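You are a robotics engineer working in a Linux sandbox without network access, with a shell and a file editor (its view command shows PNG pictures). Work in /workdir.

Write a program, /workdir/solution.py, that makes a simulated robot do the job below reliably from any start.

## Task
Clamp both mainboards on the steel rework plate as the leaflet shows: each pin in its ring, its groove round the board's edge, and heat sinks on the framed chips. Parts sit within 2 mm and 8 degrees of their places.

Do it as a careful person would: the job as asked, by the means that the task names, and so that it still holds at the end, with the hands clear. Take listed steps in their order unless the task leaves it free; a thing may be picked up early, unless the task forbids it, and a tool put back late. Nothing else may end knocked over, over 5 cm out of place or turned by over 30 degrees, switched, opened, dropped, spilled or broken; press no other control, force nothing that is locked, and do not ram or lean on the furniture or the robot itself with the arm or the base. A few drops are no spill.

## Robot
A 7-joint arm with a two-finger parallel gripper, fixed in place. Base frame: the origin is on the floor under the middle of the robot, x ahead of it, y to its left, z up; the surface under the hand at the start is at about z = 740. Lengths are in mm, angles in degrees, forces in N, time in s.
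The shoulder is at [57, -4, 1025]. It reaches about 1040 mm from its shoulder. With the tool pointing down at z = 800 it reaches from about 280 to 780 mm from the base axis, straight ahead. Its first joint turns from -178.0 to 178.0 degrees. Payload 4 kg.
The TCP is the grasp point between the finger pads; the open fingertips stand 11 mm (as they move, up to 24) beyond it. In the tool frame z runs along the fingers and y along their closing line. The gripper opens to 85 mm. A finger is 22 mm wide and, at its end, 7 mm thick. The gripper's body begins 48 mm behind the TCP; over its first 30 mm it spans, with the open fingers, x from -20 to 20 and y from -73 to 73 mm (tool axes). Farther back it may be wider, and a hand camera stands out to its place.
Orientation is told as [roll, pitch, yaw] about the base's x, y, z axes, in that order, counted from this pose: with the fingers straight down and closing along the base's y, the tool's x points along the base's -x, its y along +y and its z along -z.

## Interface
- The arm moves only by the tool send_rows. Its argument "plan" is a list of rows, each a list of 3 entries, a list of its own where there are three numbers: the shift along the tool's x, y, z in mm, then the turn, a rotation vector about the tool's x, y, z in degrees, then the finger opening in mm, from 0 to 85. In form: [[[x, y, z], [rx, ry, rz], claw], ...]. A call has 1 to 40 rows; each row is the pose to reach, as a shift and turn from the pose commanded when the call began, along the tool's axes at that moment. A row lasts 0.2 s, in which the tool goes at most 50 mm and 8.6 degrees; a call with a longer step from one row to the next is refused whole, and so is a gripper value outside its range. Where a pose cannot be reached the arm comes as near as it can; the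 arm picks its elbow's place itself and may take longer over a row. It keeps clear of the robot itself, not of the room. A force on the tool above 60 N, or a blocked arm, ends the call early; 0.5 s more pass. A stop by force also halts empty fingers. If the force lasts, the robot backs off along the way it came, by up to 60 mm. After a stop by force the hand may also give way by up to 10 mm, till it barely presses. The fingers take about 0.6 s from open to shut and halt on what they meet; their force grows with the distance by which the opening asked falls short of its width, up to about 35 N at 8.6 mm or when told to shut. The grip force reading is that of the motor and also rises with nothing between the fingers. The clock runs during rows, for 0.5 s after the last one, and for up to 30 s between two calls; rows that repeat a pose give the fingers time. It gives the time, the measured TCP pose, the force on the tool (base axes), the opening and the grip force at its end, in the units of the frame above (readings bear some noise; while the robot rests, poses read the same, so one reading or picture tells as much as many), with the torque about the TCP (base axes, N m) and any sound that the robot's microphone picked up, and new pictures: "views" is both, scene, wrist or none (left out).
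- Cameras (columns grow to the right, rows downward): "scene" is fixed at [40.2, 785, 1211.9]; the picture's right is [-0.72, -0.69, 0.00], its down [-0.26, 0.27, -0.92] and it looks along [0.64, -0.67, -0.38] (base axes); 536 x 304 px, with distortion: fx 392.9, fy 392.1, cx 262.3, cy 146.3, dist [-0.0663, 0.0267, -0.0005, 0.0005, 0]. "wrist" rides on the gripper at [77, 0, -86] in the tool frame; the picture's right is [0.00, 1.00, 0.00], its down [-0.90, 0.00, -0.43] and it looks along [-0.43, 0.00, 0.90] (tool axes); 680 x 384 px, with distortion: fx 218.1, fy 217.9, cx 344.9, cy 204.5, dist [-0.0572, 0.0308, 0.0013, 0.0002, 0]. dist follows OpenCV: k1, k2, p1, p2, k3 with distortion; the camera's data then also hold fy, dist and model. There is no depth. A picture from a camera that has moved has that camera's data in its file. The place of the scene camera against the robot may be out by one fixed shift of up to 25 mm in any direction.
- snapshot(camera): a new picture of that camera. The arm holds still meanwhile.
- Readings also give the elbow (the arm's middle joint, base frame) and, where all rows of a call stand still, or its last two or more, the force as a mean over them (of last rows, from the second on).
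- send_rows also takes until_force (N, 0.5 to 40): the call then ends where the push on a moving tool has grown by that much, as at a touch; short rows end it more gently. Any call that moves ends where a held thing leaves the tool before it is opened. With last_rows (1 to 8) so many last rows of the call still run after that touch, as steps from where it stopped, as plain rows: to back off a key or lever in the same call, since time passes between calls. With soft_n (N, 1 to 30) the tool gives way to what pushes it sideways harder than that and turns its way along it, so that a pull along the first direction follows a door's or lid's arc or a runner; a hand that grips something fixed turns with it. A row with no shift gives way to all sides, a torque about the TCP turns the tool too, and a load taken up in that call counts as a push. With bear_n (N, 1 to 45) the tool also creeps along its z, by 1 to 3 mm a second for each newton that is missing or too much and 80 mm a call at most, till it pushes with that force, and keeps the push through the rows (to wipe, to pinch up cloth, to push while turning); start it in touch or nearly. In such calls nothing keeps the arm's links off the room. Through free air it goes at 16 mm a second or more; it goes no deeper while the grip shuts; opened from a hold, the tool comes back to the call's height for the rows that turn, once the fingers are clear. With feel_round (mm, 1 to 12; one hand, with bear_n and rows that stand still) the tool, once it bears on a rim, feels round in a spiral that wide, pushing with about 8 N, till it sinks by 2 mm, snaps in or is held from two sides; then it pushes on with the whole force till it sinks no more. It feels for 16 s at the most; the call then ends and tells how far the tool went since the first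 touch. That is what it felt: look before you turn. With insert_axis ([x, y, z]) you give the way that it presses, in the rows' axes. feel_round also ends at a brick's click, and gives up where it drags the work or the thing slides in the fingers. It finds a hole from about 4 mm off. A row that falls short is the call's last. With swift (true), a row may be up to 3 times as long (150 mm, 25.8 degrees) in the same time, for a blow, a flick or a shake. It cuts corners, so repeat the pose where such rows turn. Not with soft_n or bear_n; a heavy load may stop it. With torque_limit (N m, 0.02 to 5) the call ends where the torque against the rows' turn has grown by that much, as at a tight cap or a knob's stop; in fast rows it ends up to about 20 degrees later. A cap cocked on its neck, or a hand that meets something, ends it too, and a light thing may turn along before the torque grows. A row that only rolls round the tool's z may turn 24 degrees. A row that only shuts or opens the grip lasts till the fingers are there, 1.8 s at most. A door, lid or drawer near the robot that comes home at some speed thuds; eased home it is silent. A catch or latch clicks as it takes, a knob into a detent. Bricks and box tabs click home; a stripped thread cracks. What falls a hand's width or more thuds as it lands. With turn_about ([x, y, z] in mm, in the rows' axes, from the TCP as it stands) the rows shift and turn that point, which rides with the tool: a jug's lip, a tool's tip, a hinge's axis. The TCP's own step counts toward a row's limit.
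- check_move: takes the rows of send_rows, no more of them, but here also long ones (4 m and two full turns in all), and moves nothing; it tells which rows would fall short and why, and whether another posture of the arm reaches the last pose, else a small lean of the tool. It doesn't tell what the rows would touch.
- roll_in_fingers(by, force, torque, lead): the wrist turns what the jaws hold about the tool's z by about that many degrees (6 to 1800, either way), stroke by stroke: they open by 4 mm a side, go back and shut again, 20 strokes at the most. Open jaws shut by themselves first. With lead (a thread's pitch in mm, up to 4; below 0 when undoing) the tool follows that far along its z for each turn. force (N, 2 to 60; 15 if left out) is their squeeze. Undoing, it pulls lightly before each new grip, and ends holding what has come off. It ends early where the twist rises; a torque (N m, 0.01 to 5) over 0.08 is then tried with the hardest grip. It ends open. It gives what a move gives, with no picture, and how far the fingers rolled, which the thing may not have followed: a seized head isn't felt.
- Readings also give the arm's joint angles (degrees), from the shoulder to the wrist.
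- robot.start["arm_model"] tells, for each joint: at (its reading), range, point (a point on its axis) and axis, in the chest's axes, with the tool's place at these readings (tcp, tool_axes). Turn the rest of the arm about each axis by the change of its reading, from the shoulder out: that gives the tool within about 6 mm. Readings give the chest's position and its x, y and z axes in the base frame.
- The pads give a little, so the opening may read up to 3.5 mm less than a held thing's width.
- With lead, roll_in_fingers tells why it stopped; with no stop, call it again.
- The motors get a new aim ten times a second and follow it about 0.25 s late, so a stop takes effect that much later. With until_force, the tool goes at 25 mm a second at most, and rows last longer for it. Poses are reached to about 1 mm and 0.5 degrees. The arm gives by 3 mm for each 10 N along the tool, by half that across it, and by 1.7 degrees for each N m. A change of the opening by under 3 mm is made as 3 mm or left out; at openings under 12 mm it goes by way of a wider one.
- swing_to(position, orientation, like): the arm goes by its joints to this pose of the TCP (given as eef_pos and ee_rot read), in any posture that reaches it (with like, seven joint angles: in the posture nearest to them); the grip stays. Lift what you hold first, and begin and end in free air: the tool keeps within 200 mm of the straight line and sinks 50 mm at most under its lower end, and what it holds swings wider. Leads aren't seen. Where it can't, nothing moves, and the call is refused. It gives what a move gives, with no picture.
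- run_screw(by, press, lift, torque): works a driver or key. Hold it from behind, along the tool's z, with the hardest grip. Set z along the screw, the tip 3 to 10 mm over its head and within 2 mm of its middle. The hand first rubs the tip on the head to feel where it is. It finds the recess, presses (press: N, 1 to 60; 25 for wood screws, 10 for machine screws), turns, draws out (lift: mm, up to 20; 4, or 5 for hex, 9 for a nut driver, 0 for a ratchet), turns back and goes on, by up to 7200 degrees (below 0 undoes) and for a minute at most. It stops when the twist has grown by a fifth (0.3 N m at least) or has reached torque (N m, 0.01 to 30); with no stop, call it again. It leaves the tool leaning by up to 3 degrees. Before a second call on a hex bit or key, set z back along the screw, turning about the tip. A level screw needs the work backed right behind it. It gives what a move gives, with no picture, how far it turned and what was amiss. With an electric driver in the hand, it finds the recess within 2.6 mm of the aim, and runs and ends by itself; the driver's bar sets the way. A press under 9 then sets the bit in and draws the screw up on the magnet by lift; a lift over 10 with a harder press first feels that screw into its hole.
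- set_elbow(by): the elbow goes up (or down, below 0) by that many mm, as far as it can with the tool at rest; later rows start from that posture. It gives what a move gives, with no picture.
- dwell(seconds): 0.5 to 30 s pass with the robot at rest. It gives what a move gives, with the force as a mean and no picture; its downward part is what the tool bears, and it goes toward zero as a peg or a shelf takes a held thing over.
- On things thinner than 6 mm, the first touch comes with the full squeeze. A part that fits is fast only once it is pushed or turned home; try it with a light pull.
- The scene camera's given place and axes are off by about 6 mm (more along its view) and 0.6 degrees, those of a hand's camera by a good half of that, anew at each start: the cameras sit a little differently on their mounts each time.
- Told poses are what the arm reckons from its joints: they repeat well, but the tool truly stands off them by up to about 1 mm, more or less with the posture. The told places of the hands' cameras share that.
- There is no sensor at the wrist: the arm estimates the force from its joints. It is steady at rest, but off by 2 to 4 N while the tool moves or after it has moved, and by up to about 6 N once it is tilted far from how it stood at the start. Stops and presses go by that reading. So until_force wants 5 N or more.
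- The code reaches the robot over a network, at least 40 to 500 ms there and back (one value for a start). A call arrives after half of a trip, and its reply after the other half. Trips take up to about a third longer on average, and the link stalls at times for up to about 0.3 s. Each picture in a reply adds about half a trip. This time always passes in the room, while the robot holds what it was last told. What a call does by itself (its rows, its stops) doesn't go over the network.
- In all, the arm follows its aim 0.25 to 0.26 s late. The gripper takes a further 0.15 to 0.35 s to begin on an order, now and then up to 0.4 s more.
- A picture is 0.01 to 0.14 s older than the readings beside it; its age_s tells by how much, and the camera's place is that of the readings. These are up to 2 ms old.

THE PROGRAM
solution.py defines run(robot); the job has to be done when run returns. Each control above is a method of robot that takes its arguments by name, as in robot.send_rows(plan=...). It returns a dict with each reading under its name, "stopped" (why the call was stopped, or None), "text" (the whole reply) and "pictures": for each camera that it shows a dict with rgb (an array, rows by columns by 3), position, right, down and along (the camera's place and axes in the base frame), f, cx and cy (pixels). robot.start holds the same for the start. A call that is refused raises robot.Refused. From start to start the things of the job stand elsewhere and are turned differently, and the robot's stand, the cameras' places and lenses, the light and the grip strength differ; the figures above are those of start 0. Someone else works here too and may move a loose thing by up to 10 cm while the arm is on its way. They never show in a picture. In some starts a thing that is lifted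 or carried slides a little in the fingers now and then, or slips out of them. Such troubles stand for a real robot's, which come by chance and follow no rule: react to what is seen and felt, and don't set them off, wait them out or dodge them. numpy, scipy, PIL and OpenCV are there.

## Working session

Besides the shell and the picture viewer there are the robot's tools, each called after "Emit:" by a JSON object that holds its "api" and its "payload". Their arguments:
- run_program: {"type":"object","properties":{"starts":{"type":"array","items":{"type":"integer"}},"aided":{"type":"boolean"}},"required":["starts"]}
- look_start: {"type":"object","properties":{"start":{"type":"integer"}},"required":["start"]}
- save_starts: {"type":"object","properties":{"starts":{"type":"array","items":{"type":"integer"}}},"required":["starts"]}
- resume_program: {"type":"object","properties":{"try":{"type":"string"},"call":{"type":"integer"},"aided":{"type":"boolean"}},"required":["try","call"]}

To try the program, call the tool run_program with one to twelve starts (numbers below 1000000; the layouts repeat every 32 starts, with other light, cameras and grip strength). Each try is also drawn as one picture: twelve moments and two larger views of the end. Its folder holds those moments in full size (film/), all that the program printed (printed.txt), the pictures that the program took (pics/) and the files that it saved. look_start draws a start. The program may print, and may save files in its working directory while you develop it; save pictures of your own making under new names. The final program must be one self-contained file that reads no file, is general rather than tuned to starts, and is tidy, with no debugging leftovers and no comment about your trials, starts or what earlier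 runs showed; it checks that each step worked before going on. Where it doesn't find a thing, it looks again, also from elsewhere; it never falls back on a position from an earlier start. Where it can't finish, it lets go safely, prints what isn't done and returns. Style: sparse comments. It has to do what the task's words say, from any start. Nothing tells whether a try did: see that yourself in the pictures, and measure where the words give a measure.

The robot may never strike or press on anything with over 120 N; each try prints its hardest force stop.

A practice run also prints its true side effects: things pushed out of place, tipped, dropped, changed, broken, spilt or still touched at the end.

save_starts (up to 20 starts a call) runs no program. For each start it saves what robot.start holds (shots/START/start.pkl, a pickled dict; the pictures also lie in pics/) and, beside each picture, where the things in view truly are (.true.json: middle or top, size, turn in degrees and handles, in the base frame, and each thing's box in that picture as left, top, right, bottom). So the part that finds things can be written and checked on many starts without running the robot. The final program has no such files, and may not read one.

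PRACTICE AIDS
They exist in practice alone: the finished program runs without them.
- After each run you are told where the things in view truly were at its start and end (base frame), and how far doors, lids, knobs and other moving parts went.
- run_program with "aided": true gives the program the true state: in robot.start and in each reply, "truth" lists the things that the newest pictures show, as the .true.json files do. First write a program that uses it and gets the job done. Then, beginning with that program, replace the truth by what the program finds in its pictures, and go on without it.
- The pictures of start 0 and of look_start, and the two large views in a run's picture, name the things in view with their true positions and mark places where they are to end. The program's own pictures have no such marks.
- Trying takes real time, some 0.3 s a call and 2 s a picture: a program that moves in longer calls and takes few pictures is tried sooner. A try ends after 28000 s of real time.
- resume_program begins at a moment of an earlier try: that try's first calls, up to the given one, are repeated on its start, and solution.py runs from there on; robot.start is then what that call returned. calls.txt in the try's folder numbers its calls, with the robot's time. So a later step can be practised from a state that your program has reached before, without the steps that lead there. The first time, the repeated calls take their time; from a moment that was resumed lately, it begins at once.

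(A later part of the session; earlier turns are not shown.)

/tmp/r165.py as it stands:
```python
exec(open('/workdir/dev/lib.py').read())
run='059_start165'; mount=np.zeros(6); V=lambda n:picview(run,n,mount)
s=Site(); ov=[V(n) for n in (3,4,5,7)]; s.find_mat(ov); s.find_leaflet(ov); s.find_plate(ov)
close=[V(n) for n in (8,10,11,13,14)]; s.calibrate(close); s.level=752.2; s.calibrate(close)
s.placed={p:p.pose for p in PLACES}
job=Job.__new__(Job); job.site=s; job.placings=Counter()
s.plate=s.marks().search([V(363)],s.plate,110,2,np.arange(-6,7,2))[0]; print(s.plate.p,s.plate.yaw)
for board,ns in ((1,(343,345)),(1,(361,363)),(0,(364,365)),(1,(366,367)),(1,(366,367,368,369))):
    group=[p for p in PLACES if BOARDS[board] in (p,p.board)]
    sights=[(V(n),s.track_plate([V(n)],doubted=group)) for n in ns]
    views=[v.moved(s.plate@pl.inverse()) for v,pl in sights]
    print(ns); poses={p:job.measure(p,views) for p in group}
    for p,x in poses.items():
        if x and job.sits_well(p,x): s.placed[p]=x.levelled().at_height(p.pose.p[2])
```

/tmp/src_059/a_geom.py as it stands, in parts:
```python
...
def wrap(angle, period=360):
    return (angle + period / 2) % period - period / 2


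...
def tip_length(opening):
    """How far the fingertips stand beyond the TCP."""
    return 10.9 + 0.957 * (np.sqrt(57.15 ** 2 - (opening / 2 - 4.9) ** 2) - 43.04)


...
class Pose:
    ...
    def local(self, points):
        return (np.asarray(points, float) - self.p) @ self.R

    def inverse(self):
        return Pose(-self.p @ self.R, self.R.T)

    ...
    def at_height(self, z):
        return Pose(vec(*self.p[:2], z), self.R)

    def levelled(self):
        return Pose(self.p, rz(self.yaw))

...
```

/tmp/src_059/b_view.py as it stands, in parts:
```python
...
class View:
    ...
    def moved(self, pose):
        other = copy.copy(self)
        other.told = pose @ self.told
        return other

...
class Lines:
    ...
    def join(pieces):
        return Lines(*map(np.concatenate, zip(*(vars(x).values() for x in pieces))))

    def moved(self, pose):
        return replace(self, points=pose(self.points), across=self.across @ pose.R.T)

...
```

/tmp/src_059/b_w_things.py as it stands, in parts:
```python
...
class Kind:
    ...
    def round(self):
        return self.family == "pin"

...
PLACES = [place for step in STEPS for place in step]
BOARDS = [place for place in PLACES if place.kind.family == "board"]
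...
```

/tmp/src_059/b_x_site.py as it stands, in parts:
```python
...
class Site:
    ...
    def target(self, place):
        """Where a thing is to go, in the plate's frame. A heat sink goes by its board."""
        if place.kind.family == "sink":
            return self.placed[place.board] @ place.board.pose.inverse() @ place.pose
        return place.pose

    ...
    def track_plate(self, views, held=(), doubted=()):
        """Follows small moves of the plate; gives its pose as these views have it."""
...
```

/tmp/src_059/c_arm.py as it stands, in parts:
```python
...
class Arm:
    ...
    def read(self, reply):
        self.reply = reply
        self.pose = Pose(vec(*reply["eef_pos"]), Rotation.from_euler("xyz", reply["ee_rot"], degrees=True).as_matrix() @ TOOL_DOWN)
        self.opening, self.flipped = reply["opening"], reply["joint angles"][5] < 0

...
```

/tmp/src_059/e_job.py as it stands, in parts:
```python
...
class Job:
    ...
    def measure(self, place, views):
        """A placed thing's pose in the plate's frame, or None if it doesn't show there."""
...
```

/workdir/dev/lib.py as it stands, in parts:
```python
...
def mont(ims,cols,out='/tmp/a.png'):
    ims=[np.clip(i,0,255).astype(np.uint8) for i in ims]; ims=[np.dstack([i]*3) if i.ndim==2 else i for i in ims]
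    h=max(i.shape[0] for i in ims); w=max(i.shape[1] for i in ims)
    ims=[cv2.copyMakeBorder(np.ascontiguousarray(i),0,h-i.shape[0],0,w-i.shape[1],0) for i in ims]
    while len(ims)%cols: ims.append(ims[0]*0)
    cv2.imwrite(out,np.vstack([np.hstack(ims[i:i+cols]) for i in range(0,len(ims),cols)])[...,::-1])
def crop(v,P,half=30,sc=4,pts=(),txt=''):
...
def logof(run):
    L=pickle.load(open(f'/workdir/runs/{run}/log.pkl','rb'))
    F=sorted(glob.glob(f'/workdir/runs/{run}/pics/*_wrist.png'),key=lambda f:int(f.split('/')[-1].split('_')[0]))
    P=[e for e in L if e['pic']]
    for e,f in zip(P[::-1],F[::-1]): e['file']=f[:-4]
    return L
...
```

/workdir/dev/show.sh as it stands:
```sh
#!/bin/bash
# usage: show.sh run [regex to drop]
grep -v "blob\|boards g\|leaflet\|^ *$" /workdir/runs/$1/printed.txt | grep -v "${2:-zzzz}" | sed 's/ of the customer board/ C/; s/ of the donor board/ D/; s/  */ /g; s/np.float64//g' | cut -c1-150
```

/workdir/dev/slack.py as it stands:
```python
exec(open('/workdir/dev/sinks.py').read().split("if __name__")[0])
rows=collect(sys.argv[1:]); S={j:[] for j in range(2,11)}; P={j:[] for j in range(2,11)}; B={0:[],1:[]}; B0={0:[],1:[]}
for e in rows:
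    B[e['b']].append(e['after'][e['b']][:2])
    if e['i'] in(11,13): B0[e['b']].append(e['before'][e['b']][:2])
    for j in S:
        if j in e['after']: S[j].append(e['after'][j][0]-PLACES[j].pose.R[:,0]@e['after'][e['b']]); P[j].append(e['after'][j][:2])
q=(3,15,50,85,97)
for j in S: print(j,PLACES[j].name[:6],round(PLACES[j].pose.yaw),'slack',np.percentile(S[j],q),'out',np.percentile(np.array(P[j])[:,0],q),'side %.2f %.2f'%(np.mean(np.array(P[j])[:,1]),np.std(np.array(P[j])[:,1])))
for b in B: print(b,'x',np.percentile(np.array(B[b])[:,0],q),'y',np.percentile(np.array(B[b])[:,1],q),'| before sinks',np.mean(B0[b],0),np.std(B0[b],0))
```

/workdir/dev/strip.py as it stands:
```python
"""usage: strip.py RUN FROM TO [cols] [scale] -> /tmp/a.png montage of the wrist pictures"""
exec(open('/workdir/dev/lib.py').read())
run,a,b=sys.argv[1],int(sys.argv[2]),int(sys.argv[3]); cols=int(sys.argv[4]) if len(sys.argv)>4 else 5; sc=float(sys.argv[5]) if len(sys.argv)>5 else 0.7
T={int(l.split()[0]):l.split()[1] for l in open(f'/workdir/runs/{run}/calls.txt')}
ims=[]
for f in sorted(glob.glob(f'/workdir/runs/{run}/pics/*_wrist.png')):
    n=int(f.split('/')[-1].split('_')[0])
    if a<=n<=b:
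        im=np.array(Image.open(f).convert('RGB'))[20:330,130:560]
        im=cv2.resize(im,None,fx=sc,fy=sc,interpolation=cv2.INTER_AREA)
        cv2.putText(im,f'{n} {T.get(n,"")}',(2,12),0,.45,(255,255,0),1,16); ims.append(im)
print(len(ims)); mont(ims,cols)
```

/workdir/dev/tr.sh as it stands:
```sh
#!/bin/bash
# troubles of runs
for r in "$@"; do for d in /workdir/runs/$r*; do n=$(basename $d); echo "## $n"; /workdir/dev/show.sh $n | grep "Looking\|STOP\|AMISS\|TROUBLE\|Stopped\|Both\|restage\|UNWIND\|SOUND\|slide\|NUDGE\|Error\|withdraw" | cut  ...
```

View /tmp/a.png

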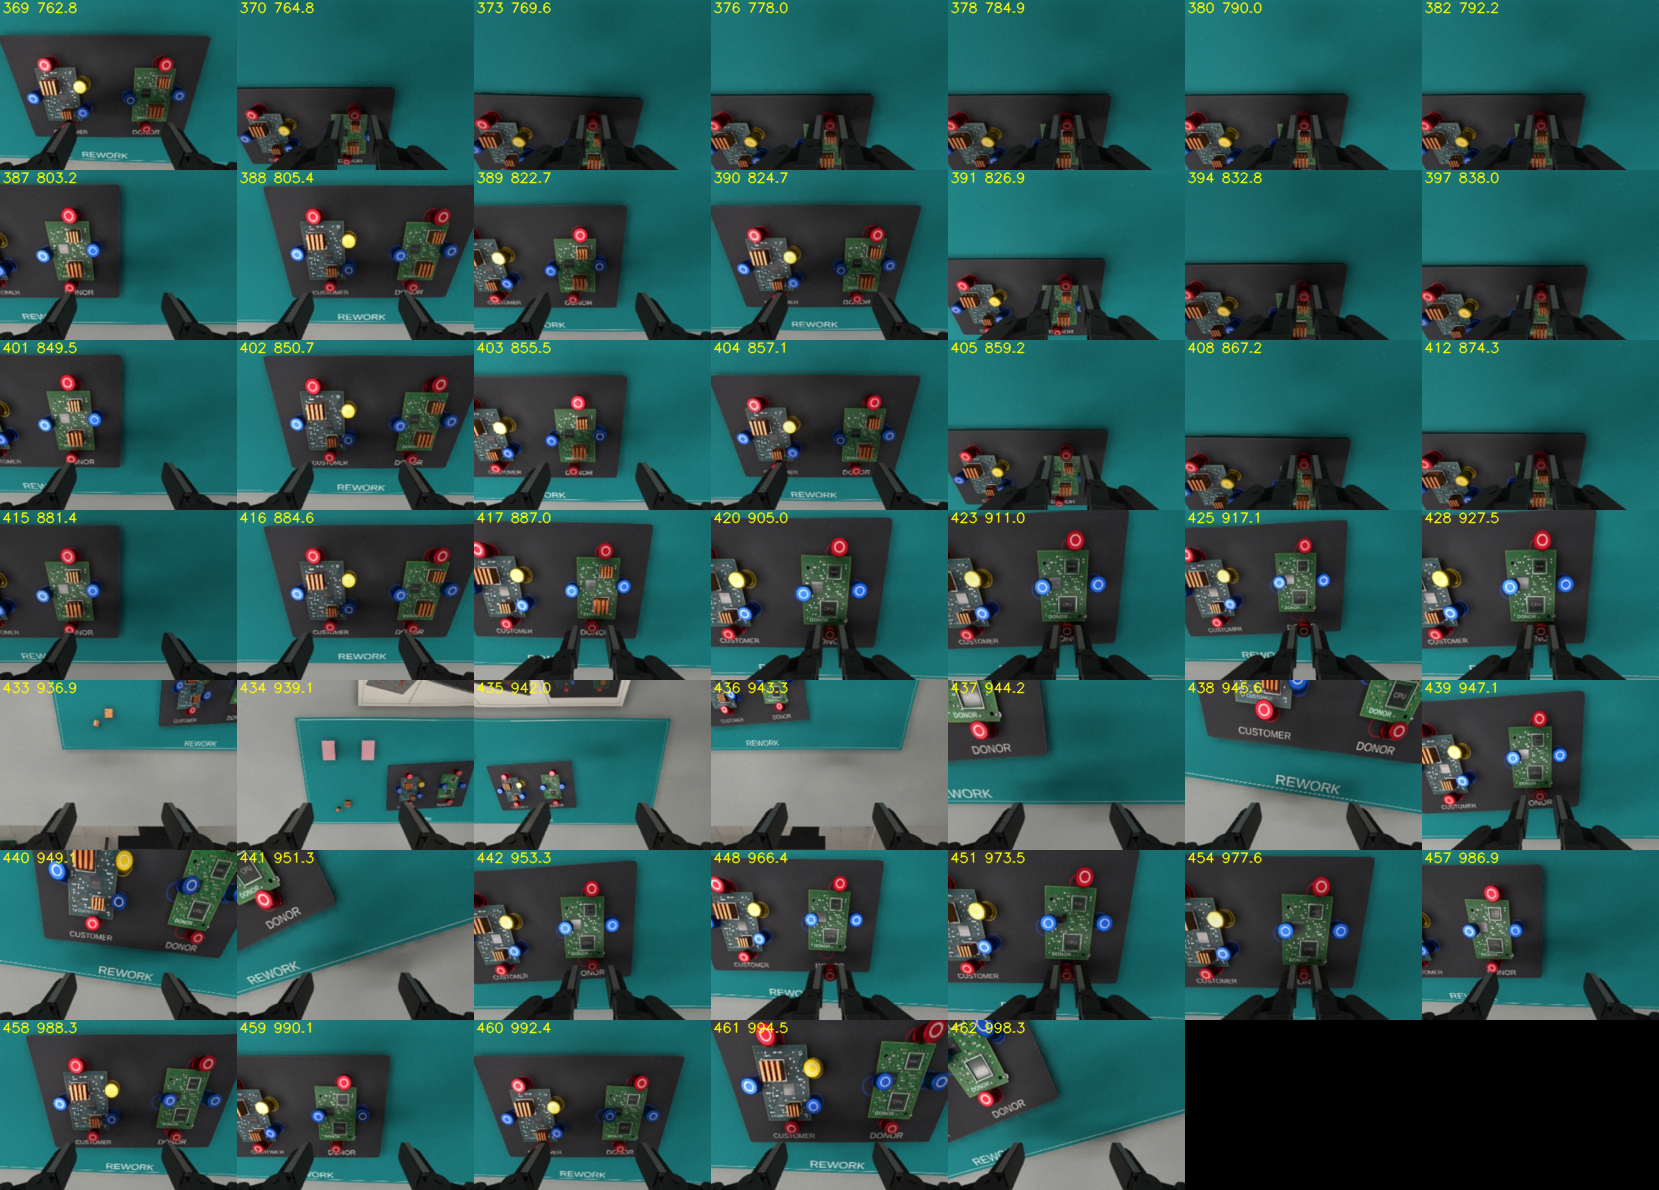

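```bash
cd /workdir; python3 dev/strip.py 059_start165 463 570 9 0.43
```

```text
68
```

View /tmp/a.png

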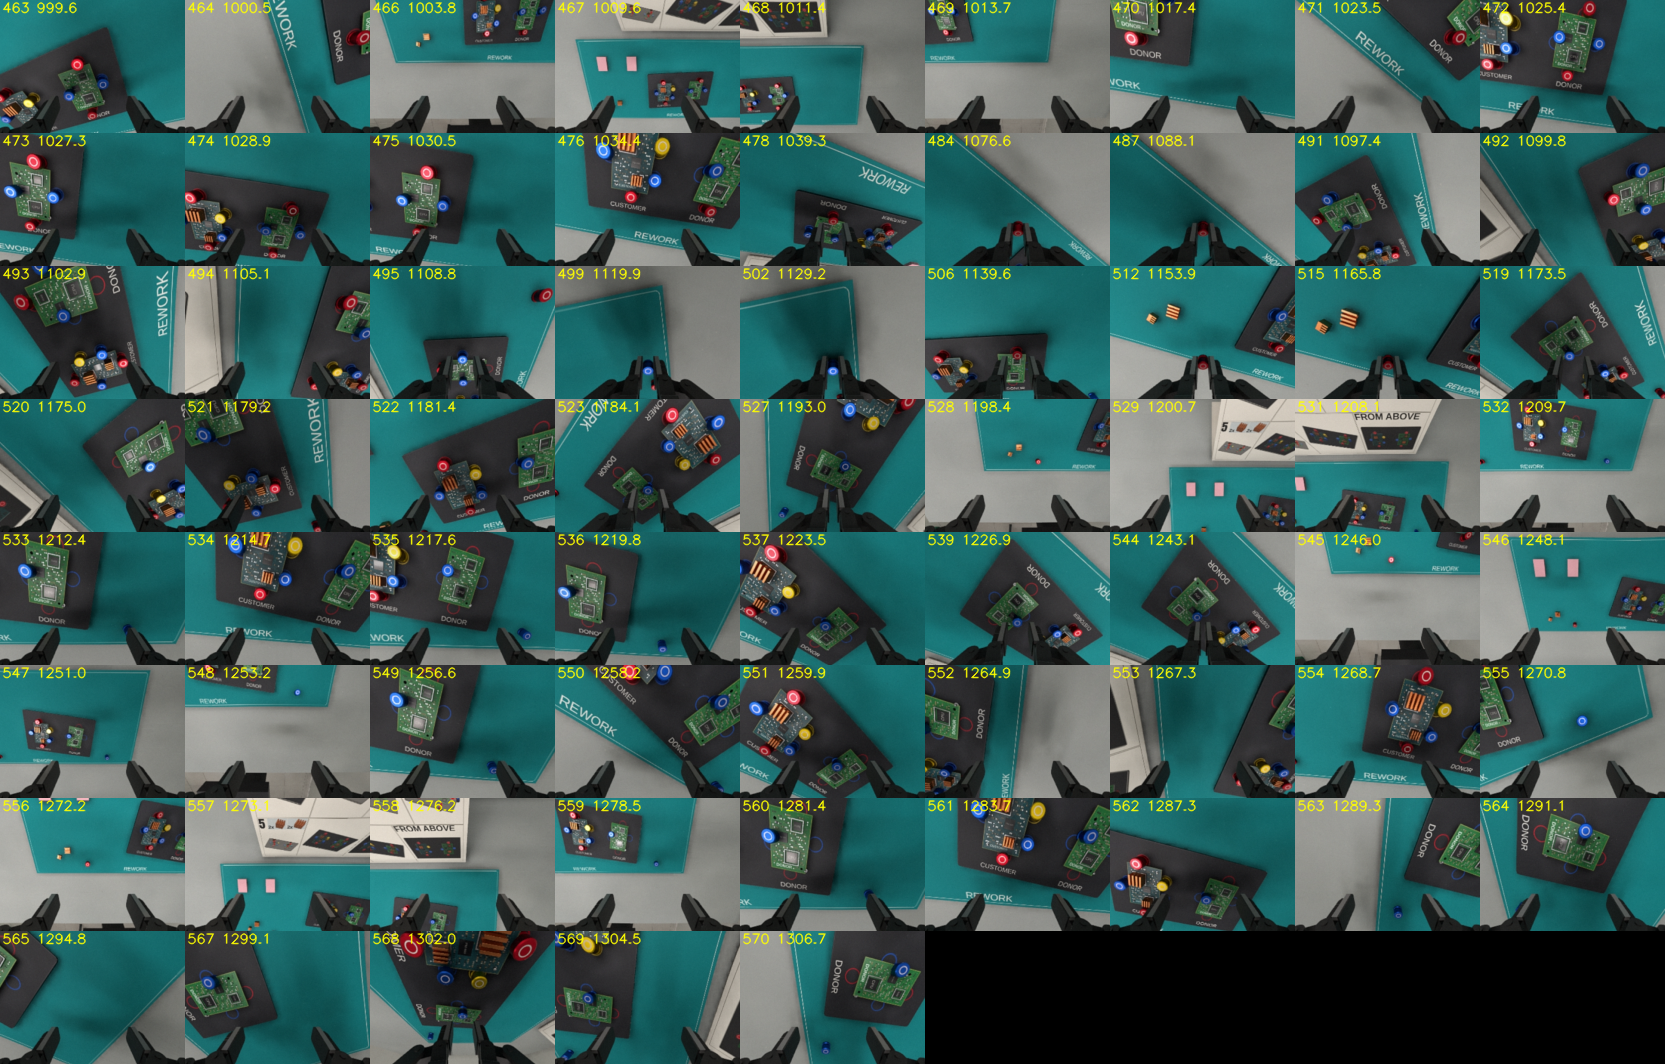

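```bash
cd /workdir; cat > /tmp/r165b.py <<'E'
exec(open('/tmp/r165.py').read().split("for board,ns")[0])
VERB=False
def aud(board,ns,show=True):
    group=[p for p in PLACES if BOARDS[board] in (p,p.board)]
    sights=[(V(n),s.track_plate([V(n)],doubted=group)) for n in ns]
    views=[v.moved(s.plate@pl.inverse()) for v,pl in sights]
    poses={p:job.measure(p,views) for p in group}
    if show: print(ns,' | '.join('%s %s r%.1f'%(p.name[:3],(s.target(p).inverse()@x).p.round(1),np.linalg.norm((x.p-p.ring)[:2])) if x and p.kind.round else '%s %s'%(p.name[:3],x and (s.target(p).inverse()@x).p.round(1)) for p,x in poses.items() if p.kind.family!='sink'))
    for p,x in poses.items():
        if x: s.placed[p]=x.levelled().at_height(p.pose.p[2])
for k in range(4): aud(1,(366,367),0); aud(0,(364,365),k==3)
for ns in ((343,345),(361,363),(366,367),(366,367,368,369),(387,388),(387,388,389,390),(401,402),(401,402,403,404),(415,416)): aud(1,ns)
ims=[crop(V(n),s.plate(BOARDS[1].pose.p),70,3) for n in (366,367,387,388,401,402,415,416,417,420)]
mont(ims,5)
E
python3 /tmp/r165b.py | tail -10; python3 dev/slack.py 058 | tail -20
```

```text
(364, 365) cus [-1.1  1.2 -0.2] | yel [ 1.   0.7 -0.3] r1.2 | blu [ 0.3  0.  -0.2] r0.3 | blu [ 1.  -1.  -0.6] r2.1 | red [ 1.2 -0.9 -0.4] r1.9 | red [ 0.2 -0.2 -0.5] r1.2
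(343, 345) don [-0.   1.  -0.4] | blu [ 0.7  0.3 -0.6] r1.6 | blu [ 0.1 -0.9 -0.1] r0.9 | red [ 1.1 -1.1 -0.4] r2.4 | red [ 0.8 -0.  -0.2] r1.5
(361, 363) don [-0.2  0.4 -0.4] | blu [ 0.7  0.3 -0.6] r1.6 | blu [ 0.1 -0.8 -0.1] r0.9 | red [ 1.1 -1.1 -0.5] r2.5 | red [ 0.8  0.  -0.3] r1.6
(366, 367) don [-0.1  0.5 -0.4] | blu [ 0.7  0.3 -0.6] r1.6 | blu [ 0.1 -0.8 -0.3] r0.8 | red [ 1.1 -1.1 -0.5] r2.5 | red [ 0.9  0.  -0.4] r1.6
(366, 367, 368, 369) don [-0.2  0.5 -0.4] | blu [ 0.7  0.3 -0.7] r1.6 | blu [ 0.1 -0.8 -0.2] r0.8 | red [ 1.1 -1.1 -0.5] r2.5 | red [ 0.9 -0.  -0.4] r1.7
(387, 388) don [ 0.7  0.1 -0.9] | blu [ 1.  0. -1.] r1.9 | blu [ 0.1 -0.6 -0.5] r0.6 | red [ 0.9 -2.4 -0.9] r3.4 | red [ 1.   0.1 -0.6] r1.8
(387, 388, 389, 390) don [ 0.4  0.1 -0.3] | blu [ 0.9  0.  -1. ] r1.8 | blu [ 0.2 -0.6 -0.5] r0.6 | red [ 0.9 -2.3 -0.8] r3.3 | red [ 1.1  0.1 -0.5] r1.8
(401, 402) don [-0.3 -0.2 -0.4] | blu [ 0.7  0.2 -0.6] r1.6 | blu [ 0.1 -0.7 -0.3] r0.7 | red [ 3.3  0.8 -0.6] r3.9 | red [ 3.8 -0.3 -0.4] r4.4
(401, 402, 403, 404) don [-0.1 -0.  -0.1] | blu [ 0.7  0.2 -0.6] r1.6 | blu [ 0.2 -0.7 -0.2] r0.7 | red [ 3.3  0.9 -0.5] r3.9 | red [ 3.9 -0.3 -0.3] r4.5
(415, 416) don [ 0.6  0.1 -0.5] | blu [ 0.8  0.2 -0.8] r1.7 | blu [ 0.  -0.8 -0.3] r0.8 | red [ 1.  -1.1 -0.6] r2.3 | red [ 3.8 -0.1 -0.5] r4.5
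2 yellow 0 slack [-0.06  0.11  0.61  1.21  1.69] out [0.   0.29 0.74 1.25 1.42] side 0.09 0.46
3 blue p 0 slack [-0.08  0.08  0.41  0.83  1.07] out [-0.15  0.2   0.48  0.87  1.03] side 0.16 0.36
4 blue p 180 slack [-0.22 -0.04  0.47  0.78  0.94] out [0.03 0.13 0.28 0.62 0.9 ] side 0.05 0.35
5 red pi 90 slack [-0.24 -0.06  0.53  0.8   1.18] out [0.08 0.15 0.48 0.76 0.9 ] side 0.10 0.17
6 red pi -90 slack [-0.02  0.23  0.54  1.05  1.23] out [0.26 0.39 0.63 0.8  1.02] side 0.01 0.32
7 blue p 0 slack [0.02 0.11 0.41 0.89 1.05] out [-0.22 -0.07  0.34  0.73  0.97] side -0.01 0.53
8 blue p 180 slack [-0.25 -0.19  0.12  0.84  0.99] out [-0.26  0.11  0.32  0.83  0.93] side -0.21 0.37
9 red pi 90 slack [-0.3  -0.12  0.33  0.95  1.05] out [-0.17  0.06  0.6   0.9   1.  ] side -0.13 0.20
10 red pi -90 slack [-0.3  -0.01  0.5   1.12  1.31] out [-0.36  0.07  0.32  0.81  1.02] side 0.07 0.26
0 x [-0.51 -0.29  0.15  0.4   0.55] y [-0.59 -0.34 -0.01  0.4   0.58] | before sinks [0.09 0.1 ] [0.18 0.25]
1 x [-0.53 -0.38 -0.23  0.1   0.28] y [-0.47 -0.29  0.32  0.51  0.58] | before sinks [ 0.04 -0.  ] [0.28 0.29]
```

View /tmp/a.png

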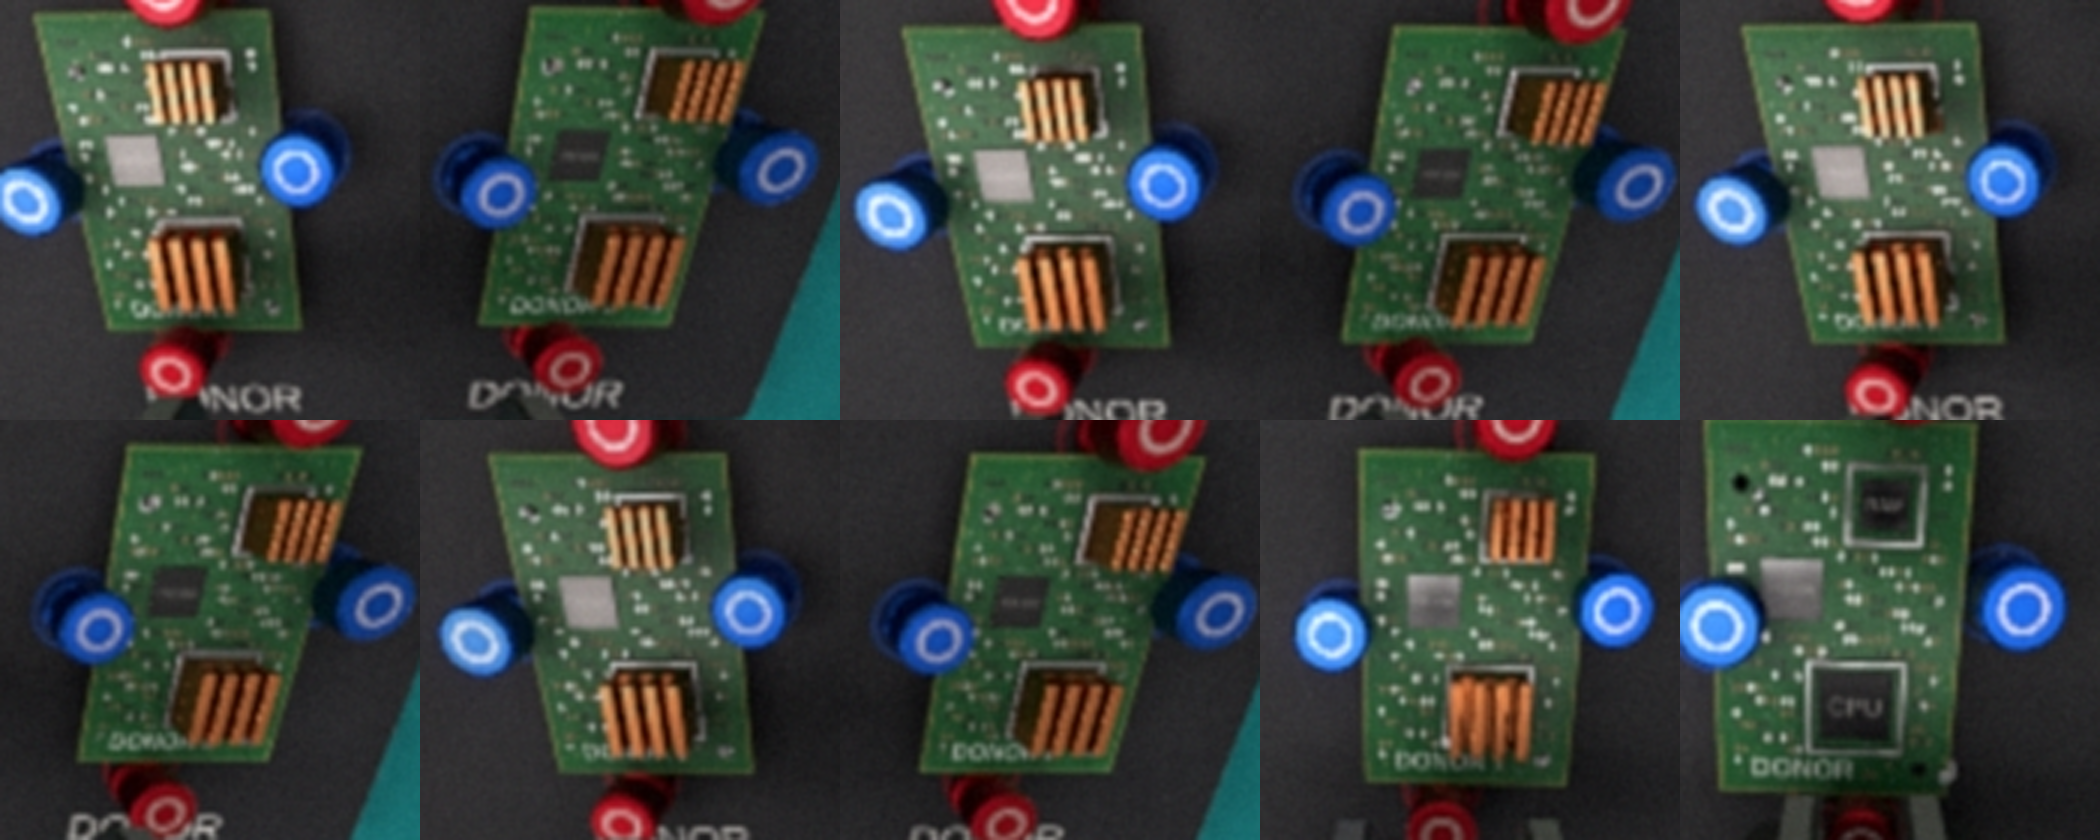

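```bash
cd /workdir; cat > /tmp/r165c.py <<'E'
exec(open('/tmp/r165.py').read().split("for board,ns")[0])
for n in (21,)+tuple(range(195,292))+(370,373,376,378,380,382,391,394,397,405,408,412,417,420,423,428):
    try: v=V(n)
    except FileNotFoundError: continue
    h=v.hand; tip=h([0,0,tip_length(15)])
    if tip[2]<766: print(n,s.plate.local(tip).round(1),'tilt %.1f'%(180-h.tilt),'yaw %.0f'%wrap(h.yaw-s.plate.yaw))
E
python3 /tmp/r165c.py | tail -40; N=30 W=110 dev/tr.sh 058 | grep -v "Both"
```

```text
leaflet [173.57 -15.74  -3.  ] 0.25 222.5 mat [690.5  15.  743. ] 0.0 [148.5 339.    3. ]
plate [0.09 0.1  0.11 0.13 0.12 0.15 0.13 0.13 0.14 0.09 0.16 0.2  0.27 0.37 0.47 0.3  0.23 0.16]
calibrate 5 [-0.54  0.23  3.25  0.13  0.06 -0.04] [674.71  14.6  752.  ] -89.93180109606824 [-0.06  0.06] rms [0.05 0.07 0.13 0.09 0.07 0.03]
calibrate 5 [-0.52  0.31  3.07  0.13  0.05 -0.04] [674.71  14.6  752.2 ] -89.93706531829952 [-0.05  0.06] rms [0.06 0.07 0.13 0.08 0.07 0.03]
[670.71  12.6  752.2 ] -87.93706531829952
21 [-1.4  3.9 -0.7] tilt 0.1 yaw 89
199 [18.7  3.4  8.2] tilt 0.2 yaw 178
202 [26.9  3.6  8.6] tilt 0.1 yaw 178
207 [111.5 -99.7  13.7] tilt 0.1 yaw 85
217 [62.3 49.4  8.5] tilt 0.1 yaw 88
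220 [62.1 41.8  8.5] tilt 0.1 yaw 88
236 [ 47.4 -45.5   8.1] tilt 0.3 yaw 88
239 [ 47.8 -38.4   8.2] tilt 0.3 yaw 88
246 [-167.6   49.7   13.5] tilt 0.2 yaw 118
255 [-64.8  21.6  13.5] tilt 14.0 yaw -1
256 [-64.8  21.6  13.5] tilt 14.0 yaw -1
268 [-53.7 -35.1   7.7] tilt 5.0 yaw 88
271 [-53.6 -36.3   7.7] tilt 5.0 yaw 89
273 [-53.3 -37.2   7.5] tilt 5.0 yaw 89
284 [-25.8  19.2   9.5] tilt 0.2 yaw -1
287 [-27.2  19.8   9.5] tilt 0.2 yaw -1
373 [63.8 39.2  9.5] tilt 0.1 yaw 91
376 [70.6 36.5  9.9] tilt 0.2 yaw 89
378 [70.6 36.3  9.8] tilt 0.1 yaw 89
380 [70.4 36.   9.6] tilt 0.0 yaw 89
382 [70.2 35.8  9.5] tilt 0.1 yaw 89
394 [71.4 35.7  9.7] tilt 0.0 yaw 89
397 [67.3 38.4  9.8] tilt 0.1 yaw 89
408 [68.4 37.8  9.4] tilt 0.1 yaw 89
412 [70.1 32.7  9.4] tilt 0.1 yaw 89
420 [ 56.5 -46.5   9.4] tilt 5.4 yaw 89
423 [ 51.2 -46.6   8.6] tilt 5.2 yaw 89
428 [ 56.7 -47.    8.5] tilt 5.3 yaw 89
## 058_start141
[220 456] AMISS blue pin D
## 058_start142
## 058_start143
Looking again: no blue pin is where one was seen.
[199 466] restage [19.65 0. -5.27] slants 15 15 end tilt 90 [ 617.5 -116.5 752.68]
[212 494] restage [17.88 -0. 15.01] slants 40 45 end tilt 5 [ 572.5 -161.5 753.8]
## 058_start144
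[230 472] AMISS yellow pin C
[233 479] NUDGE [0.79 1.44 0.05]
[243 494] AMISS blue pin C
## 058_start145
Looking again: no blue pin is where one was seen.
[198 434] restage [17.88 0. 15.01] slants 40 45 end tilt 5 [ 526. -236.5 754.3]
## 058_start146
Looking again: no copper sink is where one was seen.
## 058_start147
[145 339] restage [20.53 0. -7.47] slants 20 20 end tilt 90 [ 536.5 -308.5 753.38]
[158 365] restage [17.88 -0. 15.01] slants 40 45 end tilt 5 [ 491.5 -338.5 754.5]
[242 541] AMISS red pin D
[245 547] NUDGE [ 0.98 -0.59 -0.07]
## 058_start148
[91 217] restage [21.1 0. -5.65] slants 15 15 end tilt 90 [ 611.5 -116.5 752.88]
[104 245] restage [17.88 -0. 15.01] slants 40 45 end tilt 5 [ 596.5 -191.5 754. ]
[279 589] restage [ 1.9 0. 21.74] slants 5 5 end tilt 0 [566.5 258.5 750.88]
[310 651] AMISS blue pin D
[333 700] restage [-20.79 0. 12.3 ] slants 45 20 end tilt 25 [491.5 363.5 752.69]
Looking again: no copper sink is where one was seen.
[349 764] restage [-21.63 0. 15.14] slants 35 45 end tilt 10 [506.5 348.5 751.75]
## 058_start149
[249 514] restage [-0. -1.9 21.74] slants 5 5 end tilt 0 [581.5 222.14 751.47]
## 058_start150
[107 287] AMISS blue pin C
Looking again: the fingers did not close on the part as planned.
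[275 670] restage [ 3.79 0. 21.49] slants 10 10 end tilt 0 [508. 351.5 751.37]
## 058_start151
[141 345] AMISS red pin C
[144 351] NUDGE [ 1.32 -0.21 0.01]
[155 368] AMISS red pin C
[158 374] NUDGE [ 1.4 -0.26 -0.14]
[254 576] AMISS red pin C
[257 583] NUDGE [1.33 1.06 0.05]
[305 687] restage [ -0. -20.4 6. ] slants 0 0 end tilt 90 [476.5 287. 751.38]
[319 716] restage [ 0. 20.22 16.97] slants 40 40 end tilt 10 [476.5 287. 752.25]
## 058_start160
[218 557] AMISS blue pin D
[221 565] NUDGE [ 1.26 -0.32 0. ]
[232 586] AMISS blue pin D
[235 594] NUDGE [1.17 0.01 0. ]
[282 707] restage [-10.49 0. 22.5 ] slants 25 25 end tilt 0 [493. 362. 751.49]
```

```bash
cd /workdir; cat dev/span.sh dev/show.sh; for x in "144 229 244" "147 241 256" "151 140 168" "160 217 245"; do set -- $x; echo "#### $1"; dev/span.sh 058_start$1 $2 $3 | grep -v "audit.*\(board\|sink\)" | cut -c1-135 | grep "NUDGE\|gauge\|slid\|gripped\|AMISS\|plan"; done
```

```text
#!/bin/bash
# usage: span.sh run from to [regex to drop]
/workdir/dev/show.sh $1 "${4:-zzzz}" | awk -F'[][ ]' -v a=$2 -v b=$3 '/^\[/{n=$2} n>=a && n<=b' | cut -c1-140
#!/bin/bash
# usage: show.sh run [regex to drop]
grep -v "blob\|boards g\|leaflet\|^ *$" /workdir/runs/$1/printed.txt | grep -v "${2:-zzzz}" | sed 's/ of the customer board/ C/; s/ of the donor board/ D/; s/  */ /g; s/np.float64//g' | cut -c1-150
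#### 144
[230 472] AMISS yellow pin C
[230 472] plan [-0. 0. 26.35] yaw -90 8 8
[233 479] gripped 14.8 18.3 [-0.41 -0.43 0.07]
[233 479] NUDGE [0.79 1.44 0.05]
[234 479] gauge in hand [0.09 0.96 0.15] error [ 0.84 1.17 -0. ] [0.1 0.1 0.17]
[236 481] slid 1.4: riding 0.00 aim 0.00 -> 0.05
[237 483] slid 0.5: riding 0.00 aim 0.00 -> 0.05
[237 483] gauge in hand [ 1.04 -0.29 -0.58] error [-0.47 0.47 0. ] [ 0. -0.2 0.06]
[243 494] AMISS blue pin C
[243 494] plan [ 0. 0. 26.35] yaw -75 12 8
#### 147
[242 541] AMISS red pin D
[242 541] plan [ 2.17 0. 24.75] yaw -82 12 8
[245 547] gripped 14.9 18.3 [ 0.4 0.1 -0.3]
[245 547] NUDGE [ 0.98 -0.59 -0.07]
[246 548] gauge in hand [ 0.3 1.13 -0.11] error [-0.55 -2.25 -0. ] [-0. -0.1 -0.62]
[248 550] slid 1.4: riding 0.15 aim -0.15 -> 0.35
[249 552] slid 0.5: riding 0.25 aim -0.41 -> 0.55
[249 552] gauge in hand [ 0.13 -0.26 0.34] error [ 0.38 -0.3 -0. ] [-0.2 -0.1 -0.11]
#### 151
[141 345] AMISS red pin C
[141 345] plan [ 2.17 0. 24.75] yaw -81 12 8
[144 351] gripped 14.8 17.1 [-0.18 0.28 -0.27]
[144 351] NUDGE [ 1.32 -0.21 0.01]
[145 352] gauge in hand [ 0.03 -0.08 -0.19] error [ 1.26 -0.15 -0. ] [ 0.3 0.1 -0.04]
[147 354] slid 1.4: riding 0.09 aim -0.09 -> 0.19
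[148 356] slid 0.5: riding 0.09 aim -0.19 -> 0.19
[148 356] gauge in hand [-0.04 0.17 -0. ] error [ 1.26 -0.17 0. ] [ 0.3 0.1 -0.04]
[155 368] AMISS red pin C
[155 368] plan [ 2.17 0. 24.75] yaw -81 12 8
[158 374] gripped 14.8 17.6 [ 0.18 -0.16 0.01]
[158 374] NUDGE [ 1.4 -0.26 -0.14]
[159 375] gauge in hand [ 0.39 -0.1 -0.16] error [ 1.33 -0.22 -0. ] [-0. 0. -0.1]
[161 378] slid 1.4: riding 0.00 aim 0.00 -> 0.01
[162 379] slid 0.5: riding 0.00 aim 0.00 -> 0.61
[162 379] gauge in hand [ 0.29 -0.11 0.49] error [0.05 0.22 0. ] [-0. -0. -0.04]
#### 160
[218 557] AMISS blue pin D
[218 557] plan [-0. 0. 26.35] yaw -2 12 8
[221 565] gripped 14.7 19.0 [-0.1 -0.31 -0.36]
[221 565] NUDGE [ 1.26 -0.32 0. ]
[222 566] gauge in hand [0.35 0.59 0.05] error [ 1.26 -0.28 -0. ] [ 0.1 -0.3 0.26]
[224 569] slid 1.4: riding 0.17 aim -0.17 -> 0.27
[225 571] slid 0.5: riding 0.17 aim -0.34 -> 0.27
[225 571] gauge in hand [-0. 0.05 -0.01] error [ 1.23 -0.32 -0. ] [ 0. -0.4 0.09]
[232 586] AMISS blue pin D
[232 586] plan [-0. 0. 26.35] yaw -2 12 8
[235 594] gripped 14.7 19.1 [ 0.09 -0.44 -0.06]
[235 594] NUDGE [1.17 0.01 0. ]
[236 595] gauge in hand [ 0.18 0.64 -0.26] error [0.95 0.05 0. ] [ 0.2 0.1 -0.08]
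[238 598] slid 1.4: riding 0.00 aim 0.00 -> 0.05
[239 600] slid 0.5: riding 0.00 aim 0.00 -> 0.05
[239 600] gauge in hand [-0.08 0.02 0.08] error [0.91 0.01 0. ] [ 0.2 0.1 -0.09]
```

```bash
cd /workdir; for x in "141 208 226" "144 237 250" "148 300 316" "150 95 112"; do set -- $x; echo "#### $1"; dev/span.sh 058_start$1 $2 $3 | grep -v "plate moved" | awk '/audit/{ if ($0 ~ /share 0\.[0-3]/ || $0 ~ /\[ *-?[1-9]/ && $0 ~ /pin/ && $0 ~ /[CD] \[ *-?[1-9]/ ) print; next} {print}' | cut -c1-125 | head -24; done
```

```text
#### 141
[208 436] held share 1.00
[208 436] gauge in hand [-0.19 0.82 -0. ] error [ 8.19 0.25 27.2 ] [-0.1 0.1 0.08]
[211 442] feel -0.20 -0.30 [-1.5, -1.1, 3.7]
[211 442] held share 1.00
[211 442] gauge in hand [ 0.06 -0.06 -0.09] error [6.98 0.23 0. ] [-0.1 0.1 0.17]
[213 445] slid 4.5: riding 0.00 aim 0.00 -> 0.20
[214 447] slid 0.5: riding 0.10 aim -0.10 -> 0.10
[214 447] held share 1.00
[214 447] gauge in hand [ 0.29 -0.11 0.21] error [-0.02 0.26 0. ] [-0.1 0.1 0.15]
[220 456] AMISS blue pin D
[220 456] == blue pin D blue 15.0 [629.43 -69.47 759.56] True
[220 456] plan [ 0. 0. 26.35] yaw 0 12 8
[223 462] gripped 14.7 21.7 [-0.03 -0.77 0.1 ]
[226 468] held share 1.00
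[226 468] gauge in hand [-0.58 0.34 -0. ] error [14.9 0.58 27.36] [-0.3 -0. 0.3]
#### 144
[237 483] slid 0.5: riding 0.00 aim 0.00 -> 0.05
[237 483] held share 1.00
[237 483] gauge in hand [ 1.04 -0.29 -0.58] error [-0.47 0.47 0. ] [ 0. -0.2 0.06]
[241 490] audit blue pin C [ 3.3 -0.15 0.08] [0. 0. 0.] share 0.98
[243 494] audit blue pin C [ 3.34 -0.15 0.01] [-0. 0. 0.] share 0.99
[243 494] AMISS blue pin C
[243 494] == blue pin C blue 15.0 [576.02 148.55 759.68] True
[243 494] plan [ 0. 0. 26.35] yaw -75 12 8
[246 500] gripped 14.8 19.4 [ 0.12 -0.26 0.32]
[249 505] held share 1.00
[249 505] gauge in hand [-0.12 0.93 0. ] error [ 8.16 0.73 28.06] [0.1 0. 0.42]
#### 148
[301 635] feel 0.20 0.20 [-2.0, -1.1, 6.0]
[302 636] held share 0.80
[302 636] gauge in hand [0.26 0.02 0.11] error [-0.06 -0.9 2.53] [-9.8 -9.95 0.04]
[302 636] short [1.62 2.58 0. ]
[303 638] held share 0.75
[303 638] gauge in hand [-0.21 0.03 0.2 ] error [-2.09 0.86 2.62] [-9.8 -9.95 -0.01]
[303 638] short [-0.41 0.82 0. ]
[304 639] held share 0.75
[304 639] gauge in hand [0.03 0.05 0.31] error [-1.69 1.57 2.58] [ -9.9 -10.05 -0.01]
[304 639] short [-0.01 0.1 0. ]
[308 648] audit blue pin D [ 1.17 -0.26 -0.57] [-0. 0. 0.] share 1.00
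[310 651] audit blue pin D [ 1.12 -0.27 -0.46] [0. 0. 0.] share 0.97
[310 651] AMISS blue pin D
[310 651] == blue pin D blue 15.0 [580.7 -17.96 759.18] True
[310 651] plan [ 0. 0. 26.35] yaw 0 12 8
[313 657] gripped 15.0 17.4 [ 0.6 -0.66 -0.07]
[316 663] held share 1.00
[316 663] gauge in hand [1.38 0.47 0. ] error [ 8.09 0.2 28.66] [ 0. 0. -0.12]
#### 150
[95 264] slid 4.5: riding 0.00 aim 0.00 -> 0.00
[96 266] slid 0.5: riding 0.00 aim 0.00 -> 0.20
[96 266] held share 1.00
[96 266] gauge in hand [-0.1 0.21 0.17] error [ 0.22 -0.86 -0. ] [-0.1 0.1 -0.25]
[97 267] slid 1.4: riding 0.10 aim -0.10 -> -0.20
[98 269] slid 0.5: riding 0.00 aim -0.10 -> 0.10
[98 269] held share 1.00
[98 269] gauge in hand [ 0.61 -0.1 -0.11] error [ 0.11 -0.83 0. ] [-0.1 0.1 -0.29]
[99 271] slid 1.4: riding 0.00 aim -0.10 -> 0.00
[100 272] slid 0.5: riding 0.00 aim -0.10 -> 0.20
[100 272] held share 1.00
[100 272] gauge in hand [-0.72 -0.02 0.62] error [ 1.33 -0.14 0. ] [-0.1 0.1 -0.25]
[105 283] audit yellow pin C [1.03 0.01 0.16] [0. 0. 0.] share 0.54
[105 283] audit blue pin C [1.25 0.08 0.07] [0. 0. 0.] share 1.00
[107 287] audit yellow pin C [ 1.16 -0.06 -0.08] [0. 0. 0.] share 0.75
[107 287] audit blue pin C [1.26 0.07 0.03] [-0. 0. 0.] share 1.00
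[107 287] AMISS blue pin C
[107 287] == blue pin C blue 15.0 [577.94 199.5 759.9 ] True
[107 287] plan [ 0. 0. 26.35] yaw -75 12 8
[110 294] gripped 14.7 25.7 [-0.18 -0.11 -0.45]
```

```bash
cd /workdir; cat > /tmp/m.py <<'E'
exec(open('/workdir/dev/lib.py').read())
L=logof('058_start141'); last=0; lc=0
for e in L[:75]:
    if e['pic']:
        n=int(e['file'].split('/')[-1].split('_')[0])
        if n-last!=e['call']-lc: print(lc,e['call'],last,n,[(x['name'][:5],x.get('rows'),x['clock'],bool(x['stopped'])) for x in L[lc:e['call']]])
        last,lc=n,e['call']
E
python3 /tmp/m.py; awk '$2>690 && $2<850 {printf "%s:%s ", $1,$2}' runs/059_start165/calls.txt; ls -l --time-style=full-iso runs/059_start165/pics/41[5-7]_wrist.png runs/059_start165/pics/420_wrist.png; sed -n 30,117p src/c_arm.py
```

```text
0 2 0 3 [('swing', None, 8.3, False), ('send_', 7, 10.3, False)]
4 5 5 7 [('send_', 7, 17.2, False)]
6 7 8 10 [('send_', 10, 34.5, False)]
8 9 11 13 [('send_', 10, 39.7, False)]
10 11 14 16 [('send_', 18, 52.2, False)]
11 14 16 21 [('send_', 5, 53.9, False), ('send_', 29, 58.2, True), ('send_', 3, 59.4, False)]
16 17 23 25 [('send_', 4, 70.6, False)]
19 23 27 33 [('send_', 9, 82.1, False), ('send_', 2, 84.3, False), ('send_', 5, 85.8, False), ('send_', 6, 87.6, False)]
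24 26 34 37 [('send_', 16, 92.9, True), ('send_', 3, 94.1, False)]
28 32 39 44 [('send_', 1, 97.8, False), ('send_', 2, 99.2, False), ('send_', 5, 100.8, False), ('send_', 4, 102.1, False)]
34 35 46 48 [('send_', 4, 107.4, False)]
37 41 50 56 [('send_', 9, 118.9, False), ('send_', 2, 121.0, False), ('send_', 5, 122.6, False), ('send_', 10, 125.3, False)]
42 44 57 60 [('send_', 16, 131.6, True), ('send_', 3, 132.8, False)]
49 50 65 67 [('send_', 7, 142.0, False)]
52 56 69 74 [('send_', 8, 149.5, False), ('send_', 2, 151.6, False), ('send_', 6, 153.4, False), ('send_', 9, 155.8, False)]
56 59 74 78 [('send_', 6, 157.8, False), ('send_', 14, 161.3, True), ('send_', 3, 162.5, False)]
62 65 81 85 [('send_', 2, 168.5, False), ('send_', 4, 169.9, False), ('send_', 14, 173.3, False)]
67 68 87 89 [('send_', 6, 179.0, False)]
69 73 90 95 [('send_', 8, 183.4, False), ('send_', 2, 185.3, False), ('send_', 6, 187.1, False), ('send_', 9, 189.6, False)]
323:690.8 324:692.4 325:694.5 326:696.4 327:698.4 328:699.2 329:700.3 330:702.1 331:704.2 332:705.6 333:707.1 334:708.6 335:710.1 336:711.5 337:712.7 338:713.8 339:715.3 340:716.5 341:718.5 342:720.3 343:722.2 344:723.8 345:726.0 346:728.0 347:729.6 348:730.4 349:731.5 350:733.4 351:734.6 352:735.7 353:737.1 354:738.4 355:740.1 356:741.9 357:743.9 358:745.5 359:747.5 360:749.5 361:751.1 362:752.0 363:753.1 364:754.5 365:756.6 366:758.3 367:759.5 368:761.0 369:762.8 370:764.8 371:767.1 372:768.7 373:769.6 374:774.8 375:776.7 376:778.0 377:783.7 378:784.9 379:786.9 380:790.0 381:791.3 382:792.2 383:793.7 384:795.3 385:797.9 386:800.2 387:803.2 388:805.4 389:822.7 390:824.7 391:826.9 392:828.7 393:830.6 394:832.8 395:835.0 396:836.6 397:838.0 398:839.7 399:840.9 400:846.4 401:849.5 -rw-r--r-- 1 agent agent 352930 1970-01-01 00:00:00.000000000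 +0000 runs/059_start165/pics/415_wrist.png
-rw-r--r-- 1 agent agent 352831 1970-01-01 00:00:00.000000000 +0000 runs/059_start165/pics/416_wrist.png
-rw-r--r-- 1 agent agent 353022 1970-01-01 00:00:00.000000000 +0000 runs/059_start165/pics/417_wrist.png
-rw-r--r-- 1 agent agent 356381 1970-01-01 00:00:00.000000000 +0000 runs/059_start165/pics/420_wrist.png
        self.aim, self.claw = self.pose, 85.0

    def read(self, reply):
        self.reply = reply
        self.pose = Pose(vec(*reply["eef_pos"]), Rotation.from_euler("xyz", reply["ee_rot"], degrees=True).as_matrix() @ TOOL_DOWN)
        self.opening, self.flipped = reply["opening"], reply["joint angles"][5] < 0

    def joints(self, pose):
        """Joint angles with the elbow straight up, or None where they lack a margin to their limits."""
        w = pose.p - self.hand * pose.R[:, 2] - self.shoulder
        d = np.linalg.norm(w)
        bend = np.degrees(np.arccos(np.clip((d * d - self.upper ** 2 - self.fore ** 2) / (2 * self.upper * self.fore), -1, 1)))
        if not 19 < bend < 138:
            return None
        lift = np.degrees(np.arccos(w[2] / d) - np.arcsin(self.fore * np.sin(np.radians(bend)) / d))
        M = (rz(heading(w)) @ spin([0, lift + bend, 0])).T @ pose.R
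        q = vec(heading(w), lift, 0, bend, -heading(M[:, 2]), angle_between(M[:, 2], UP), wrap(heading(M[2]), 360))
        return q if abs(q[4]) < 130 and 14 < q[5] < 110 and abs(q[6]) < 158 else None

    @staticmethod
    def line(a, b, long_way=False, step=45.0):
        """Poses from a (left out) to b, with lean and yaw changing evenly."""
        leans = [align(-UP, x.R[:, 2]) for x in (a, b)]
        yaws = [heading((lean.T @ x.R @ TOOL_DOWN)[:, 0]) for lean, x in zip(leans, (a, b))]
        la, lb = map(rotvec, leans)
        turn = wrap(yaws[1] - yaws[0])
        if long_way:
            turn -= np.copysign(360, turn)
        n = int(np.ceil(max(np.linalg.norm(b.p - a.p) / step, (abs(turn) + np.linalg.norm(lb - la)) / 7.8, 1e-6)))
        return [Pose(a.p + t * (b.p - a.p), spin(la + t * (lb - la)) @ rz(yaws[0] + t * turn) @ TOOL_DOWN)
                for t in np.arange(1, n + 1) / n]

    def route(self, a, b, free):
        """A path from a to b that the joints can follow and on which free(pose) holds."""
        def via(x, rise, pull):
            out = x.p[:2] - self.shoulder[:2]
            inner = vec(*(self.shoulder[:2] + out * (1 - pull + pull * 500 / np.linalg.norm(out))), x.p[2] + rise)
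            return Pose(inner, x.R)

        def upright(x):
            return Pose(x.p, align(x.R[:, 2], -UP) @ x.R)

        detours = [([a], [b])]
        for rise, pull in ((15, 0.3), (30, 0.6), (40, 1.0)):
            detours.append(([a, via(a, rise, pull)], [via(b, rise, pull), b]))
        va, vb = via(a, 50, 1.0), via(b, 50, 1.0)
        detours.append(([a, va, upright(va)], [upright(vb), vb, b]))
        for (head, tail), long_way in itertools.product(detours, (False, True)):
            stops = head + tail
            path = [x for i in range(len(stops) - 1) for x in self.line(stops[i], stops[i + 1], long_way and i == len(head) - 1)]
            q = [self.joints(x) for x in path]
            if any(x is None for x in q[1:]):
                continue
            q = [x for x in [self.joints(a)] + q if x is not None]
            if np.abs(np.diff(q, axis=0)).max(initial=0) < 40 and all(free(x) for x in path[:-1]):
                return path
        return None

    def follow(self, path, claw=None, look=False, **options):
        """Runs along the poses; returns False if a force ended the move early."""
        self.claw = self.claw if claw is None else float(np.clip(claw, 0, 85))
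        while path:
            start, rows = self.aim, []
            for x in path[:40]:
                rel = start.inverse() @ x
                if np.linalg.norm(rotvec(rel.R)) > 165:
                    break
                rows.append([rel.p.tolist(), rotvec(rel.R).tolist(), self.claw])
            last, part, path = path[len(rows) - 1], path[:len(rows)], path[len(rows):]
            self.read(self.robot.send_rows(plan=rows, views="wrist" if look and not path else "none", **options))
            if self.reply["stopped"] or np.linalg.norm(self.pose.p - last.p) > 6:
                passed = [x for a, b in zip([start] + part, part) for x in [a] + self.line(a, b, step=0.2)]
                nearest = min(passed, key=lambda x: np.linalg.norm(x.p - self.pose.p))
                on_path = np.linalg.norm(nearest.p - self.pose.p) < 1.5 and turn_between(nearest.R, self.pose.R) < 1
                self.aim = nearest if on_path else self.pose
                return False
            self.aim = last
        if "until_force" not in options:
            lag = self.aim.inverse() @ self.pose
            self.aim = self.aim.nudged(0.25 * np.r_[lag.p, rotvec(lag.R)])
        return True

    def swing(self, goal):
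        euler = Rotation.from_matrix(goal.R @ TOOL_DOWN).as_euler("xyz", degrees=True)
        with suppress(self.robot.Refused):
            self.read(self.robot.swing_to(position=goal.p.tolist(), orientation=euler.tolist(), like=self.joints(goal).tolist()))
        self.aim = goal if np.linalg.norm(self.pose.p - goal.p) < 4 else self.pose
```

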